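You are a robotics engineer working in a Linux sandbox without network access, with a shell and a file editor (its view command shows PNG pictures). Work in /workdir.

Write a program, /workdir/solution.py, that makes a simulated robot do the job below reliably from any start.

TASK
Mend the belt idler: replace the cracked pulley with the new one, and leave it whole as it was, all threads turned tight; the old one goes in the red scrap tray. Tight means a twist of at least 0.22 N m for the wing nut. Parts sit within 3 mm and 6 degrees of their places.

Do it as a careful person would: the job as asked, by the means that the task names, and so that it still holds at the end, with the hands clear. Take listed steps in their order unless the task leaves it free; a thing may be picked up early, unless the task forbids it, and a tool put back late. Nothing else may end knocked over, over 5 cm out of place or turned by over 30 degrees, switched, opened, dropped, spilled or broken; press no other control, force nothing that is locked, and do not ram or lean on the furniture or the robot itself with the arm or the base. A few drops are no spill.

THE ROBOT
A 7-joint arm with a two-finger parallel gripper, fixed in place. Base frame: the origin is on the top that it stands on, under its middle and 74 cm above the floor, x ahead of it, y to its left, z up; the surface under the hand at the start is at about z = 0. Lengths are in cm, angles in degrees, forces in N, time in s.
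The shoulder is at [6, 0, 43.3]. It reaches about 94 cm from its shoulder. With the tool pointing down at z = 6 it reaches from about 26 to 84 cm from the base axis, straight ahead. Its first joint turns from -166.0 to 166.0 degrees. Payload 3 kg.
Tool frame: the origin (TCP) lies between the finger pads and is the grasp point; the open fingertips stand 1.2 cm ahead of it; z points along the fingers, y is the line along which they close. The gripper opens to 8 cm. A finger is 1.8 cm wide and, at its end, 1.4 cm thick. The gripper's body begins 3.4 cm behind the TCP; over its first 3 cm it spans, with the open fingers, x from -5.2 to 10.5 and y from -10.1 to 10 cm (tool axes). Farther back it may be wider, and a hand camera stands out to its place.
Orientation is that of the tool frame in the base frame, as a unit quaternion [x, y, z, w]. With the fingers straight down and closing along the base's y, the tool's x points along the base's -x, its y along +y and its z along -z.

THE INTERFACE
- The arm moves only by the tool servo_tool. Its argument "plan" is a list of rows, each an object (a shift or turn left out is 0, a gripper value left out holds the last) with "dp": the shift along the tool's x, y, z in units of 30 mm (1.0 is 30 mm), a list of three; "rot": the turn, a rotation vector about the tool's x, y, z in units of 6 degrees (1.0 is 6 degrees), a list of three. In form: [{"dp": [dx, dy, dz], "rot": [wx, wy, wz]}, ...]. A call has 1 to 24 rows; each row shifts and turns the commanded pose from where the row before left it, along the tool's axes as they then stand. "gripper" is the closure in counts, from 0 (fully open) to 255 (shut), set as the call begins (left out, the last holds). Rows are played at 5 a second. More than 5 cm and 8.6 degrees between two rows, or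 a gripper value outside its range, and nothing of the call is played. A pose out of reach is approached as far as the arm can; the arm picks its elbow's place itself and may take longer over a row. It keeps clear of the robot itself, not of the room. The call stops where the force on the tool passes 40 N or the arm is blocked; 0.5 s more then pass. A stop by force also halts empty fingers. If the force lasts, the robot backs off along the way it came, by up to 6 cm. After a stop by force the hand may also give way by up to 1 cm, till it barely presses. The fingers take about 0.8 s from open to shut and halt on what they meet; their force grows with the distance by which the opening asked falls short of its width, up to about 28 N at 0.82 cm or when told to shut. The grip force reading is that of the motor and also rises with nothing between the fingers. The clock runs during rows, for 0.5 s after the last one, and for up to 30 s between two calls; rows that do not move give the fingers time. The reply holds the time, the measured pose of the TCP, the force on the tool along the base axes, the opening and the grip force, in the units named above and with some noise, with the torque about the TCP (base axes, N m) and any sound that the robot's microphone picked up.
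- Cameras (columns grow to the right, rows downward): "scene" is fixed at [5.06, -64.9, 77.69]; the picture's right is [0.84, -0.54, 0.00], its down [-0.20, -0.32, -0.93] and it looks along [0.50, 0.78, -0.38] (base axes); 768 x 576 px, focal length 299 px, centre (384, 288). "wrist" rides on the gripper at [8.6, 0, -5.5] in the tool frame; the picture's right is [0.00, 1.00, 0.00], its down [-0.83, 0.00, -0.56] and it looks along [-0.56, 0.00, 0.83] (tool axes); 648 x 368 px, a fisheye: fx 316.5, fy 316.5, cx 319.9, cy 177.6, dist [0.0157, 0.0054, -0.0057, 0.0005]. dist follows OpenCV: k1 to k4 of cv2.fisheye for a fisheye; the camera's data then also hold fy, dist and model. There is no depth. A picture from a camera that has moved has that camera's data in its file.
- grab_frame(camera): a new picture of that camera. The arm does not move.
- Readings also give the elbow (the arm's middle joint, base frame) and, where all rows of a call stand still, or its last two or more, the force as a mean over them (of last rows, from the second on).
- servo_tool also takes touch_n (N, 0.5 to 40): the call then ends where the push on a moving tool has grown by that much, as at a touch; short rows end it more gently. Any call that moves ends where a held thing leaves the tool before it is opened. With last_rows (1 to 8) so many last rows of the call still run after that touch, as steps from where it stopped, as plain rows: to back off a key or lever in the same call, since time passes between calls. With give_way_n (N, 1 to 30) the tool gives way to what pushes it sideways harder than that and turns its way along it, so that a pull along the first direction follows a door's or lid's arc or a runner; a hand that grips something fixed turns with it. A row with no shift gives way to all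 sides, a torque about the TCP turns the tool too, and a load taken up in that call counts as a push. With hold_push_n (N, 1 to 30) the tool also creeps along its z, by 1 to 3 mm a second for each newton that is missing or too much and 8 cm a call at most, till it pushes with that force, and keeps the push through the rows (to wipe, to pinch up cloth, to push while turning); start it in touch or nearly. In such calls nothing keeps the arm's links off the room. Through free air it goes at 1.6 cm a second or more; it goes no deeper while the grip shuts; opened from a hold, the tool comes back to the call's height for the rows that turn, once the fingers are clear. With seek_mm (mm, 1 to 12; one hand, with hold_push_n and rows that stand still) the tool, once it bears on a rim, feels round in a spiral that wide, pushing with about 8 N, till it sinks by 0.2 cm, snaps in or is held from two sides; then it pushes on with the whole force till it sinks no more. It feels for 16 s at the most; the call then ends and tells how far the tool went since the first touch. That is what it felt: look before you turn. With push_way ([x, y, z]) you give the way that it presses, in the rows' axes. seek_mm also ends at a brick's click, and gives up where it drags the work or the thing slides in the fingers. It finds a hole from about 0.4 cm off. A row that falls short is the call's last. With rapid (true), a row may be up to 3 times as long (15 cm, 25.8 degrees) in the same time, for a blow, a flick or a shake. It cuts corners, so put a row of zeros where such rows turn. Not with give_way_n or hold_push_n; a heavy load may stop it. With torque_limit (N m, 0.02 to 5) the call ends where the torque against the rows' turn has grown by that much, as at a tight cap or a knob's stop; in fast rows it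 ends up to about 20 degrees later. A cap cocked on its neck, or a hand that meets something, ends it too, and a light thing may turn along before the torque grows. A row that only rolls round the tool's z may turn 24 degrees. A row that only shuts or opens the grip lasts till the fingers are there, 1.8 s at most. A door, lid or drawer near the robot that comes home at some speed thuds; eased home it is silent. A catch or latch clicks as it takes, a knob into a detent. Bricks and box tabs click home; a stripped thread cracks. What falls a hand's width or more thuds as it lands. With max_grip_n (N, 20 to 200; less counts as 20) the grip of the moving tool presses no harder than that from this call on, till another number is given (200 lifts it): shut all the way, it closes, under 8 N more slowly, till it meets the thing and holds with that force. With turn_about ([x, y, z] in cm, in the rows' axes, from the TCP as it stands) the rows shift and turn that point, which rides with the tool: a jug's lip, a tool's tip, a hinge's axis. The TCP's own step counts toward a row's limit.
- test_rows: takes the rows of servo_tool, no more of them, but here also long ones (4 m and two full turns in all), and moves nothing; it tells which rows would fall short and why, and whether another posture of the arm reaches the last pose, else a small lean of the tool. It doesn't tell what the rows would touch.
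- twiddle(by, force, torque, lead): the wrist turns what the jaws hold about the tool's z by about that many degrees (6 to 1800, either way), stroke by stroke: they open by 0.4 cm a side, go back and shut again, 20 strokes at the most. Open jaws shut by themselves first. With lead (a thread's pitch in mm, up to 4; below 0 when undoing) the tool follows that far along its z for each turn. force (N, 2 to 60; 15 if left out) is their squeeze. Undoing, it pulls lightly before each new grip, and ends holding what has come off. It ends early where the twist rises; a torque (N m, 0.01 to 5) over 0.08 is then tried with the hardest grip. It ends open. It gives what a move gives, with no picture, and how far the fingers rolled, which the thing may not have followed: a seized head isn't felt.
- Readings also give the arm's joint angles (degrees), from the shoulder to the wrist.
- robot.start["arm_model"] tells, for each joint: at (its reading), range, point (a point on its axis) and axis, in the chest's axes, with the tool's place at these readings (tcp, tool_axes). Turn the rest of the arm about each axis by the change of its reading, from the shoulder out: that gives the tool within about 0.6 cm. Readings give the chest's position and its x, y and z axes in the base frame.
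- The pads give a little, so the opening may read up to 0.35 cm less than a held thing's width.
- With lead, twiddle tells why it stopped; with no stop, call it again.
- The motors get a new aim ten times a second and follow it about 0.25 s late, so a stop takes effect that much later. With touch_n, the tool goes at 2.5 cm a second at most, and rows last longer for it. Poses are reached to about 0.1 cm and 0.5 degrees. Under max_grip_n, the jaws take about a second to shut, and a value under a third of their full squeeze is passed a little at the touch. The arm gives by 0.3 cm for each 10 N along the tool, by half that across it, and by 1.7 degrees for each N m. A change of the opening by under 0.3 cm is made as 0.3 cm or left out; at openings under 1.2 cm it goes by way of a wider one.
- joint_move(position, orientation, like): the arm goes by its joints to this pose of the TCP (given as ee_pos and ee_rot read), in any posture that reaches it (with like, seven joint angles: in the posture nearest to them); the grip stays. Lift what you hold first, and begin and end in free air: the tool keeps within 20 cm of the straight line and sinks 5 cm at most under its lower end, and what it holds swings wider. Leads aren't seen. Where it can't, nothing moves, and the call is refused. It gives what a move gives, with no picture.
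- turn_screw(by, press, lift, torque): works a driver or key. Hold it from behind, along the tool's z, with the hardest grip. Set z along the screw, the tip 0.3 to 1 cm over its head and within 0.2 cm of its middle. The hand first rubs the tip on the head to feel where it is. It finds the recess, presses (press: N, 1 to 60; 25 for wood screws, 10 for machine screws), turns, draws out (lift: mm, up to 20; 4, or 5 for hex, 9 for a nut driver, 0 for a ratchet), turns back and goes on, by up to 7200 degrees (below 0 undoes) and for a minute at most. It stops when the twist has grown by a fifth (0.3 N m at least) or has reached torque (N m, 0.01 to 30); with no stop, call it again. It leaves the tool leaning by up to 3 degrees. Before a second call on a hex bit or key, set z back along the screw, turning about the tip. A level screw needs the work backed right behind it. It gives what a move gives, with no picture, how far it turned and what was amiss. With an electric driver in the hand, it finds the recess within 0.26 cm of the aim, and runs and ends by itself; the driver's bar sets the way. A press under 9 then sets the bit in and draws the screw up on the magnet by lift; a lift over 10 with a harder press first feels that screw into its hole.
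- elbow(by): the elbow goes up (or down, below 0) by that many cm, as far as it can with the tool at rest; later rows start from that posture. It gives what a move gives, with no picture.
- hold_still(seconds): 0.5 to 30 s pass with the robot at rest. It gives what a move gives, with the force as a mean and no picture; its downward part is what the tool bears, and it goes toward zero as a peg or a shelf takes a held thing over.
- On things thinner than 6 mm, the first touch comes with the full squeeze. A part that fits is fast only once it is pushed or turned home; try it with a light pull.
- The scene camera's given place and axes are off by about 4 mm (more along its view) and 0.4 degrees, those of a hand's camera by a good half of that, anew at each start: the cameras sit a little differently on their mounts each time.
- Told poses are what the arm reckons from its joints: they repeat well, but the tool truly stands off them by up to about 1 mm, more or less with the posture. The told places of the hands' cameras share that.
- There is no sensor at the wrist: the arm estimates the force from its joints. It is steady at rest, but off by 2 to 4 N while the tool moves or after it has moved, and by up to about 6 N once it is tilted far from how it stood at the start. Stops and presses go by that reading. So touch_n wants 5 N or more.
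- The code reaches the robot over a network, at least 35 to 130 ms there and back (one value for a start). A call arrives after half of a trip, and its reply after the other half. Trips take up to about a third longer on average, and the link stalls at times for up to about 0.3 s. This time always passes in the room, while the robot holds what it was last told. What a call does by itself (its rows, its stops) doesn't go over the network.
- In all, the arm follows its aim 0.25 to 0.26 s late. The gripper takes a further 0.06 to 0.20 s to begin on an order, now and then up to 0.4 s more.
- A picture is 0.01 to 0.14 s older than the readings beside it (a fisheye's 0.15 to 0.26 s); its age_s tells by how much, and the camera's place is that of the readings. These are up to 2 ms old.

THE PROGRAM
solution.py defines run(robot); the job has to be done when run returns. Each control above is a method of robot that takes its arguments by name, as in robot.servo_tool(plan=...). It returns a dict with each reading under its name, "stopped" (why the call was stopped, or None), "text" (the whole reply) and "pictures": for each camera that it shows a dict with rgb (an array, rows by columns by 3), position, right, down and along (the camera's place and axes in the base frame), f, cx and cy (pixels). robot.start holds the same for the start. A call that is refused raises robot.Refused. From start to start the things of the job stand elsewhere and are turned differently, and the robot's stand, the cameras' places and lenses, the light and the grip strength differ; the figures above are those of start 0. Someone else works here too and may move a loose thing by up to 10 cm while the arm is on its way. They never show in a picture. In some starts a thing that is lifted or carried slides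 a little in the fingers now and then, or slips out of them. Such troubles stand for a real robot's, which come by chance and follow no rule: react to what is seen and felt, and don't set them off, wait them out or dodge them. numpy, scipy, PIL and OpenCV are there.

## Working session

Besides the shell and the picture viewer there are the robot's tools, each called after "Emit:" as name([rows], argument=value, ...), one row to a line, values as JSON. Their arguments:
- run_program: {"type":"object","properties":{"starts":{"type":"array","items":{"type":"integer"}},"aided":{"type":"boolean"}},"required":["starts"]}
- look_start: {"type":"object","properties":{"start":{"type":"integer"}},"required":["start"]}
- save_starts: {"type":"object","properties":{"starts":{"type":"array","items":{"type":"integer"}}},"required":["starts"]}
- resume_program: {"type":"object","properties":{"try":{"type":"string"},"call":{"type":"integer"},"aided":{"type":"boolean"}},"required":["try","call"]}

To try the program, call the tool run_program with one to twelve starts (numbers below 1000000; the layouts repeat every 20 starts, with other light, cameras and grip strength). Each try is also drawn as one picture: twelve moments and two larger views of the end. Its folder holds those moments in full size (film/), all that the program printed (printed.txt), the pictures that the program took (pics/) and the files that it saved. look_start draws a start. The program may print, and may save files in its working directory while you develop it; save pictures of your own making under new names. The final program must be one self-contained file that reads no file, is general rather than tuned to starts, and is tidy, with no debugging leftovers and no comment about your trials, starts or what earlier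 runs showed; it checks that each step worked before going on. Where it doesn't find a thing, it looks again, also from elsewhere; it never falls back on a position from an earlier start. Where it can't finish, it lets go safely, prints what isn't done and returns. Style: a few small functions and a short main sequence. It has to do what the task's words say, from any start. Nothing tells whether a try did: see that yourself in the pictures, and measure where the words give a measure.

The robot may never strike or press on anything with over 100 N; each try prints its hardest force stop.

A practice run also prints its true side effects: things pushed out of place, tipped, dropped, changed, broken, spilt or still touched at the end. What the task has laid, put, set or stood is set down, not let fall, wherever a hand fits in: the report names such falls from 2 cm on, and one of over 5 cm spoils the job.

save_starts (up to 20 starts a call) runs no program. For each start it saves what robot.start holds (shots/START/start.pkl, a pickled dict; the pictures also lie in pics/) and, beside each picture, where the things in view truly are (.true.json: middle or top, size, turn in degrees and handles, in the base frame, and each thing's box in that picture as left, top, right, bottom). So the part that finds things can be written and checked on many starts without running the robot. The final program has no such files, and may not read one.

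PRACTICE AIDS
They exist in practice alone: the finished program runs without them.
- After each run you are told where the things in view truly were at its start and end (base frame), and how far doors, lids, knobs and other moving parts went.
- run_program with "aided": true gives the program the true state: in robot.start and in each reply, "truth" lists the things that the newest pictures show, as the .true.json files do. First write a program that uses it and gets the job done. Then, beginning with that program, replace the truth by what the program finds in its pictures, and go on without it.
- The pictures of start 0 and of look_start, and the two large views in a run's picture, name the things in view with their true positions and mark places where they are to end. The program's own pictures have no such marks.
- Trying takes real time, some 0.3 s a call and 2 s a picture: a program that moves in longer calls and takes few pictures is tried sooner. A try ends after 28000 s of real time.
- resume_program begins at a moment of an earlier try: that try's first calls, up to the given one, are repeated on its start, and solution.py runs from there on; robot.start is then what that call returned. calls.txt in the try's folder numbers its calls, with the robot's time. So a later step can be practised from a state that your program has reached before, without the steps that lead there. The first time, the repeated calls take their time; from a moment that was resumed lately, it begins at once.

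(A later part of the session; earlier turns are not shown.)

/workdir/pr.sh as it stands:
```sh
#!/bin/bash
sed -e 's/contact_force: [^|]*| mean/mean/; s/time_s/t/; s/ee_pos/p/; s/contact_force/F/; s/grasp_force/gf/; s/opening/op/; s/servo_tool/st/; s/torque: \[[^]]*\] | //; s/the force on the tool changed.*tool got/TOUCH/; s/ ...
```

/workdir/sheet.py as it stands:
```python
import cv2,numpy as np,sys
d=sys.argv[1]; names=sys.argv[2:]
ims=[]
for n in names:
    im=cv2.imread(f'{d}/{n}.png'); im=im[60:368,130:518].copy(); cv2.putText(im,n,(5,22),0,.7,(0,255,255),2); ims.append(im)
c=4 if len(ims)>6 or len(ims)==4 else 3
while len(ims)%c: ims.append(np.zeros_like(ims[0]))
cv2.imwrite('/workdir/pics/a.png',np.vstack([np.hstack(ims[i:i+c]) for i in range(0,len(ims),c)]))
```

```bash
cd /workdir && grep -v settle runs/018_start0/log.txt > /tmp/l.txt; bash pr.sh /tmp/l.txt 400 | sed "s/('new pulle[^)]*), //; s/yaw [-0-9.]* E.*//; s/; the commanded.*//; s/{'plan': [0-9]*, /{/" | cut -c1-260; python3 sheet.py runs/018_start0 e0 e1 e2 e3 e4 t
```

```text
OFF collar [0.   0.08 0.  ]
>> st {'touch_n': 8} t: 255.2 | p: [56.55, 21.09, 7.42] | F: [1.2, -0.9, 2.2] | op: 2.28 | gf: 27.7 | stopped in row 22: TOUCH 
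   truth t [('spacer co', [56.5, 21.0, 6.6], -41.0, 0, [6.0, 7.2]), ('wing nut', [48.5, 3.0, 1.2], 2.0, 0, [0.0, 2.3])]
OFF collar [-0.   -0.12 -0.  ]
>> st {'touch_n': 8} t: 266.5 | p: [56.53, 21.0, 7.42] | F: [0.3, 0.3, 1.0] | op: 2.28 | gf: 27.7 | stopped in row 22: TOUCH 
   truth t [('spacer co', [56.4, 20.9, 6.6], -42.0, 0, [6.0, 7.2]), ('wing nut', [48.5, 3.0, 1.2], 2.0, 0, [0.0, 2.3])]
OFF collar [0.   0.16 0.  ]
>> st {'touch_n': 8} t: 274.9 | p: [56.57, 21.11, 9.54] | F: [1.9, -1.2, 1.1] | op: 2.28 | gf: 27.8 | stopped in row 8: TOUCH 
   truth t [('spacer co', [56.5, 21.1, 8.8], -43.0, 0, [8.1, 9.4]), ('wing nut', [48.5, 3.0, 1.2], 2.0, 0, [0.0, 2.3])]
OFF collar [-0.  -0.2 -0. ]
>> st {'touch_n': 8} t: 285.8 | p: [56.55, 20.93, 7.44] | F: [-0.3, 0.4, 1.6] | op: 2.28 | gf: 27.5 | stopped in row 22: TOUCH 
   truth t [('spacer co', [56.5, 20.9, 6.6], -43.0, 0, [6.0, 7.2]), ('wing nut', [48.5, 3.0, 1.2], 2.0, 0, [0.0, 2.3])]
OFF collar [0.  0.3 0. ]
>> st {'touch_n': 8} t: 293.1 | p: [56.56, 21.28, 9.71] | F: [0.0, -0.2, 2.0] | op: 2.28 | gf: 28.0 | stopped in row 7: TOUCH 
   truth t [('spacer co', [56.5, 21.3, 8.9], -43.0, 0, [8.3, 9.5]), ('wing nut', [48.5, 3.0, 1.2], 2.0, 0, [0.0, 2.3])]
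>> st {'hold_push_n': 10, 'seek_mm': 4} t: 297.8 | p: [56.52, 21.07, 7.4] | mean force: [0.1, -1.67, 6.94] | op: 2.28 | gf: 27.8 | the tool went since the first touch: [-0.06, -0.25, -2.32] | stopped in row 3: it sank and bears again, or is held from two sides
   truth t [('spacer co', [56.4, 21.1, 6.6], -43.0, 0, [6.0, 7.2]), ('wing nut', [48.5, 3.0, 1.2], 2.0, 0, [0.0, 2.3])]
OFF collar [0.15 0.   0.  ]
>> st {'touch_n': 8} t: 305.8 | p: [56.63, 20.97, 7.39] | F: [-1.5, -0.3, 1.0] | op: 2.28 | gf: 27.6 | stopped in row 21: TOUCH 
   truth t [('spacer co', [56.6, 21.0, 6.6], -44.0, 0, [6.0, 7.2]), ('wing nut', [48.5, 3.0, 1.2], 2.0, 0, [0.0, 2.3])]
OFF collar [-0.25 -0.   -0.  ]
>> st {'touch_n': 8} t: 313.3 | p: [56.25, 21.02, 9.69] | F: [0.0, -2.3, 2.1] | op: 2.28 | gf: 27.9 | stopped in row 7: TOUCH 
   truth t [('spacer co', [56.2, 21.0, 8.9], -44.0, 0, [8.3, 9.5]), ('wing nut', [48.5, 3.0, 1.2], 2.0, 0, [0.0, 2.3])]
>> st {'hold_push_n': 10, 'seek_mm': 4} t: 318.2 | p: [56.51, 21.02, 7.37] | mean force: [0.59, -2.04, 6.72] | op: 2.28 | gf: 28.2 | the tool went since the first touch: [0.24, -0.03, -2.32] | stopped in row 3: it sank and bears again, or is held from two side
   truth t [('spacer co', [56.4, 21.0, 6.6], -44.0, 0, [6.0, 7.2]), ('wing nut', [48.5, 3.0, 1.2], 2.0, 0, [0.0, 2.3])]
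OFF collar [0 0 0]
>> st {'touch_n': 8} t: 325.6 | p: [56.54, 21.03, 7.37] | F: [1.4, -1.4, 2.2] | op: 2.28 | gf: 28.2 | stopped in row 22: TOUCH 
   truth t [('spacer co', [56.5, 21.0, 6.6], -44.0, 0, [6.0, 7.2]), ('wing nut', [48.5, 3.0, 1.2], 2.0, 0, [0.0, 2.3])]
   truth e0 [('spacer co', [56.5, 21.0, 6.6], -44.0, 0, [6.0, 7.2]), ('wing nut', [48.5, 3.0, 1.2], 2.0, 0, [0.0, 2.3])]
   truth e1 [('spacer co', [56.5, 21.0, 6.6], -44.0, 0, [6.0, 7.2]), ('wing nut', [48.5, 3.0, 1.2], 2.0, 0, [0.0, 2.3])]
   truth e2 [('wing nut', [48.5, 3.0, 1.2], 2.0, 0, [0.0, 2.3])]
>> st {'gripper': 255} t: 340.3 | p: [48.51, 3.01, 1.37] | mean force: [0.34, -2.39, 0.72] | op: 1.61 | gf: 27.9 
   truth e3 [('wing nut', [48.5, 3.0, 1.2], 1.0, 0, [0.0, 2.3])]
   truth e4 [('spacer co', [56.5, 21.0, 6.6], -44.0, 0, [6.0, 7.2]), ('wing nut', [56.3, 20.9, 11.8], -156.0, 0, [10.6, 13.0])]
OFF nut [0.08 0.   0.  ]
>> st {'touch_n': 8} t: 357.1 | p: [56.65, 20.98, 9.31] | F: [0.5, -1.2, 2.4] | op: 1.61 | gf: 27.5 | stopped in row 9: TOUCH 
   truth t [('spacer co', [56.5, 21.0, 6.6], -44.0, 0, [6.0, 7.2]), ('wing nut', [56.5, 21.0, 9.1], -156.0, 0, [8.0, 10.3])]
OFF nut [-0.12 -0.   -0.  ]
>> st {'touch_n': 8} t: 365.0 | p: [56.42, 20.98, 9.46] | F: [1.2, -1.8, 2.1] | op: 1.61 | gf: 28.2 | stopped in row 7: TOUCH 
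   truth t [('spacer co', [56.5, 21.0, 6.6], -44.0, 0, [6.0, 7.2]), ('wing nut', [56.5, 21.0, 9.1], -158.0, 0, [8.0, 10.3])]
OFF nut [0.16 0.   0.  ]
>> st {'touch_n': 8} t: 369.1 | p: [56.69, 20.98, 9.97] | F: [0.4, -2.1, 2.0] | op: 1.61 | gf: 28.3 | stopped in row 4: TOUCH 
   truth t [('spacer co', [56.5, 21.0, 6.6], -44.0, 0, [6.0, 7.2]), ('wing nut', [56.8, 21.0, 9.5], -158.0, 0, [8.3, 10.6])]
>> st {'hold_push_n': 10, 'seek_mm': 4} t: 376.0 | p: [56.52, 21.0, 9.73] | mean force: [0.18, -2.71, 8.62] | op: 1.58 | gf: 27.9 | the tool went since the first touch: [-0.23, 0.01, -0.23] | stopped in row 3: it sank and bears again, or is held from two sides
   truth t [('spacer co', [56.5, 21.0, 6.6], -44.0, 0, [6.0, 7.2]), ('wing nut', [56.5, 21.0, 9.1], -158.0, 0, [8.0, 10.3])]
OFF nut [-0.2 -0.  -0. ]
>> st {'touch_n': 8} t: 383.4 | p: [56.42, 21.0, 9.78] | F: [1.5, -4.0, 2.3] | op: 1.58 | gf: 28.2 | stopped in row 5: TOUCH 
   truth t [('spacer co', [56.5, 21.0, 6.6], -44.0, 0, [6.0, 7.2]), ('wing nut', [56.5, 21.0, 9.1], -158.0, 0, [8.0, 10.3])]
>> st {'hold_push_n': 10, 'seek_mm': 4} t: 389.8 | p: [56.42, 21.0, 9.75] | mean force: [0.71, -2.84, 8.99] | op: 1.58 | gf: 28.2 | the tool went since the first touch: [0.0, 0.0, -0.03] | stopped in row 3: it sank and bears again, or is held from two sides
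   truth t [('spacer co', [56.5, 21.0, 6.6], -44.0, 0, [6.0, 7.2]), ('wing nut', [56.5, 21.0, 9.1], -158.0, 0, [8.0, 10.3])]
OFF nut [0.3 0.  0. ]
>> st {'touch_n': 8} t: 394.6 | p: [56.83, 20.98, 10.1] | F: [-0.3, -1.0, 1.2] | op: 1.58 | gf: 27.6 | stopped in row 4: TOUCH 
   truth t [('spacer co', [56.5, 21.0, 6.6], -44.0, 0, [6.0, 7.2]), ('wing nut', [56.9, 21.0, 9.5], -158.0, 1, [8.3, 10.6])]
>> st {'hold_push_n': 10, 'seek_mm': 4} t: 404.1 | p: [56.39, 20.99, 9.7] | mean force: [0.4, -1.95, 8.56] | op: 1.58 | gf: 28.3 | the tool went since the first touch: [-0.45, -0.01, -0.37] | stopped in row 3: it sank and bears again, or is held from two sides
   truth t [('spacer co', [56.5, 21.0, 6.6], -44.0, 0, [6.0, 7.2]), ('wing nut', [56.5, 21.0, 9.1], -158.0, 0, [8.0, 10.3])]
OFF nut [0.   0.15 0.  ]
>> st {'touch_n': 8} t: 407.4 | p: [56.5, 21.12, 9.98] | F: [-1.4, -1.9, 0.7] | op: 1.58 | gf: 28.1 | stopped in row 5: TOUCH 
   truth t [('spacer co', [56.5, 21.0, 6.6], -44.0, 0, [6.0, 7.2]), ('wing nut', [56.6, 21.1, 9.4], -158.0, 1, [8.2, 10.5])]
>> st {'hold_push_n': 10, 'seek_mm': 4} t: 412.7 | p: [56.45, 21.0, 9.76] | mean force: [-0.47, -2.17, 8.13] | op: 1.58 | gf: 27.8 | the tool went since the first touch: [-0.06, -0.13, -0.22] | stopped in row 3: it sank and bears again, or is held from two sid
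   truth t [('spacer co', [56.5, 21.0, 6.6], -44.0, 0, [6.0, 7.2]), ('wing nut', [56.5, 21.0, 9.1], -158.0, 0, [8.0, 10.3])]
OFF nut [-0.   -0.25 -0.  ]
>> st {'touch_n': 8} t: 418.9 | p: [56.51, 20.75, 10.1] | F: [-0.8, -0.7, 0.7] | op: 1.58 | gf: 28.5 | stopped in row 3: TOUCH 
   truth t [('spacer co', [56.5, 21.0, 6.6], -44.0, 0, [6.0, 7.2]), ('wing nut', [56.6, 20.7, 9.5], -158.0, 0, [8.3, 10.6])]
>> st {'hold_push_n': 10, 'seek_mm': 4} t: 426.6 | p: [56.34, 21.0, 9.76] | mean force: [-0.16, -1.63, 7.17] | op: 1.58 | gf: 28.1 | the tool went since the first touch: [-0.19, 0.25, -0.34] | stopped in row 3: it sank and bears again, or is held from two side
   truth t [('spacer co', [56.5, 21.0, 6.6], -44.0, 0, [6.0, 7.2]), ('wing nut', [56.5, 21.0, 9.1], -158.0, 0, [8.0, 10.3])]
OFF nut [0 0 0]
>> st {'touch_n': 8} t: 430.8 | p: [56.47, 21.05, 9.99] | F: [-1.3, 0.1, -0.4] | op: 1.58 | gf: 28.3 | stopped in row 5: TOUCH 
   truth t [('spacer co', [56.5, 21.0, 6.6], -44.0, 0, [6.0, 7.2]), ('wing nut', [56.5, 21.0, 9.3], -158.0, 4, [8.0, 10.6])]
>> st {'hold_push_n': 10, 'seek_mm': 4} t: 437.6 | p: [56.45, 21.02, 9.77] | mean force: [0.55, -1.1, 8.92] | op: 1.58 | gf: 28.4 | the tool went since the first touch: [-0.02, 0.0, -0.03] | stopped in row 3: it sank and bears again, or is held from two sides
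   truth t [('spacer co', [56.5, 21.0, 6.6], -44.0, 0, [6.0, 7.2]), ('wing nut', [56.5, 21.0, 9.1], -158.0, 0, [8.0, 10.3])]
```

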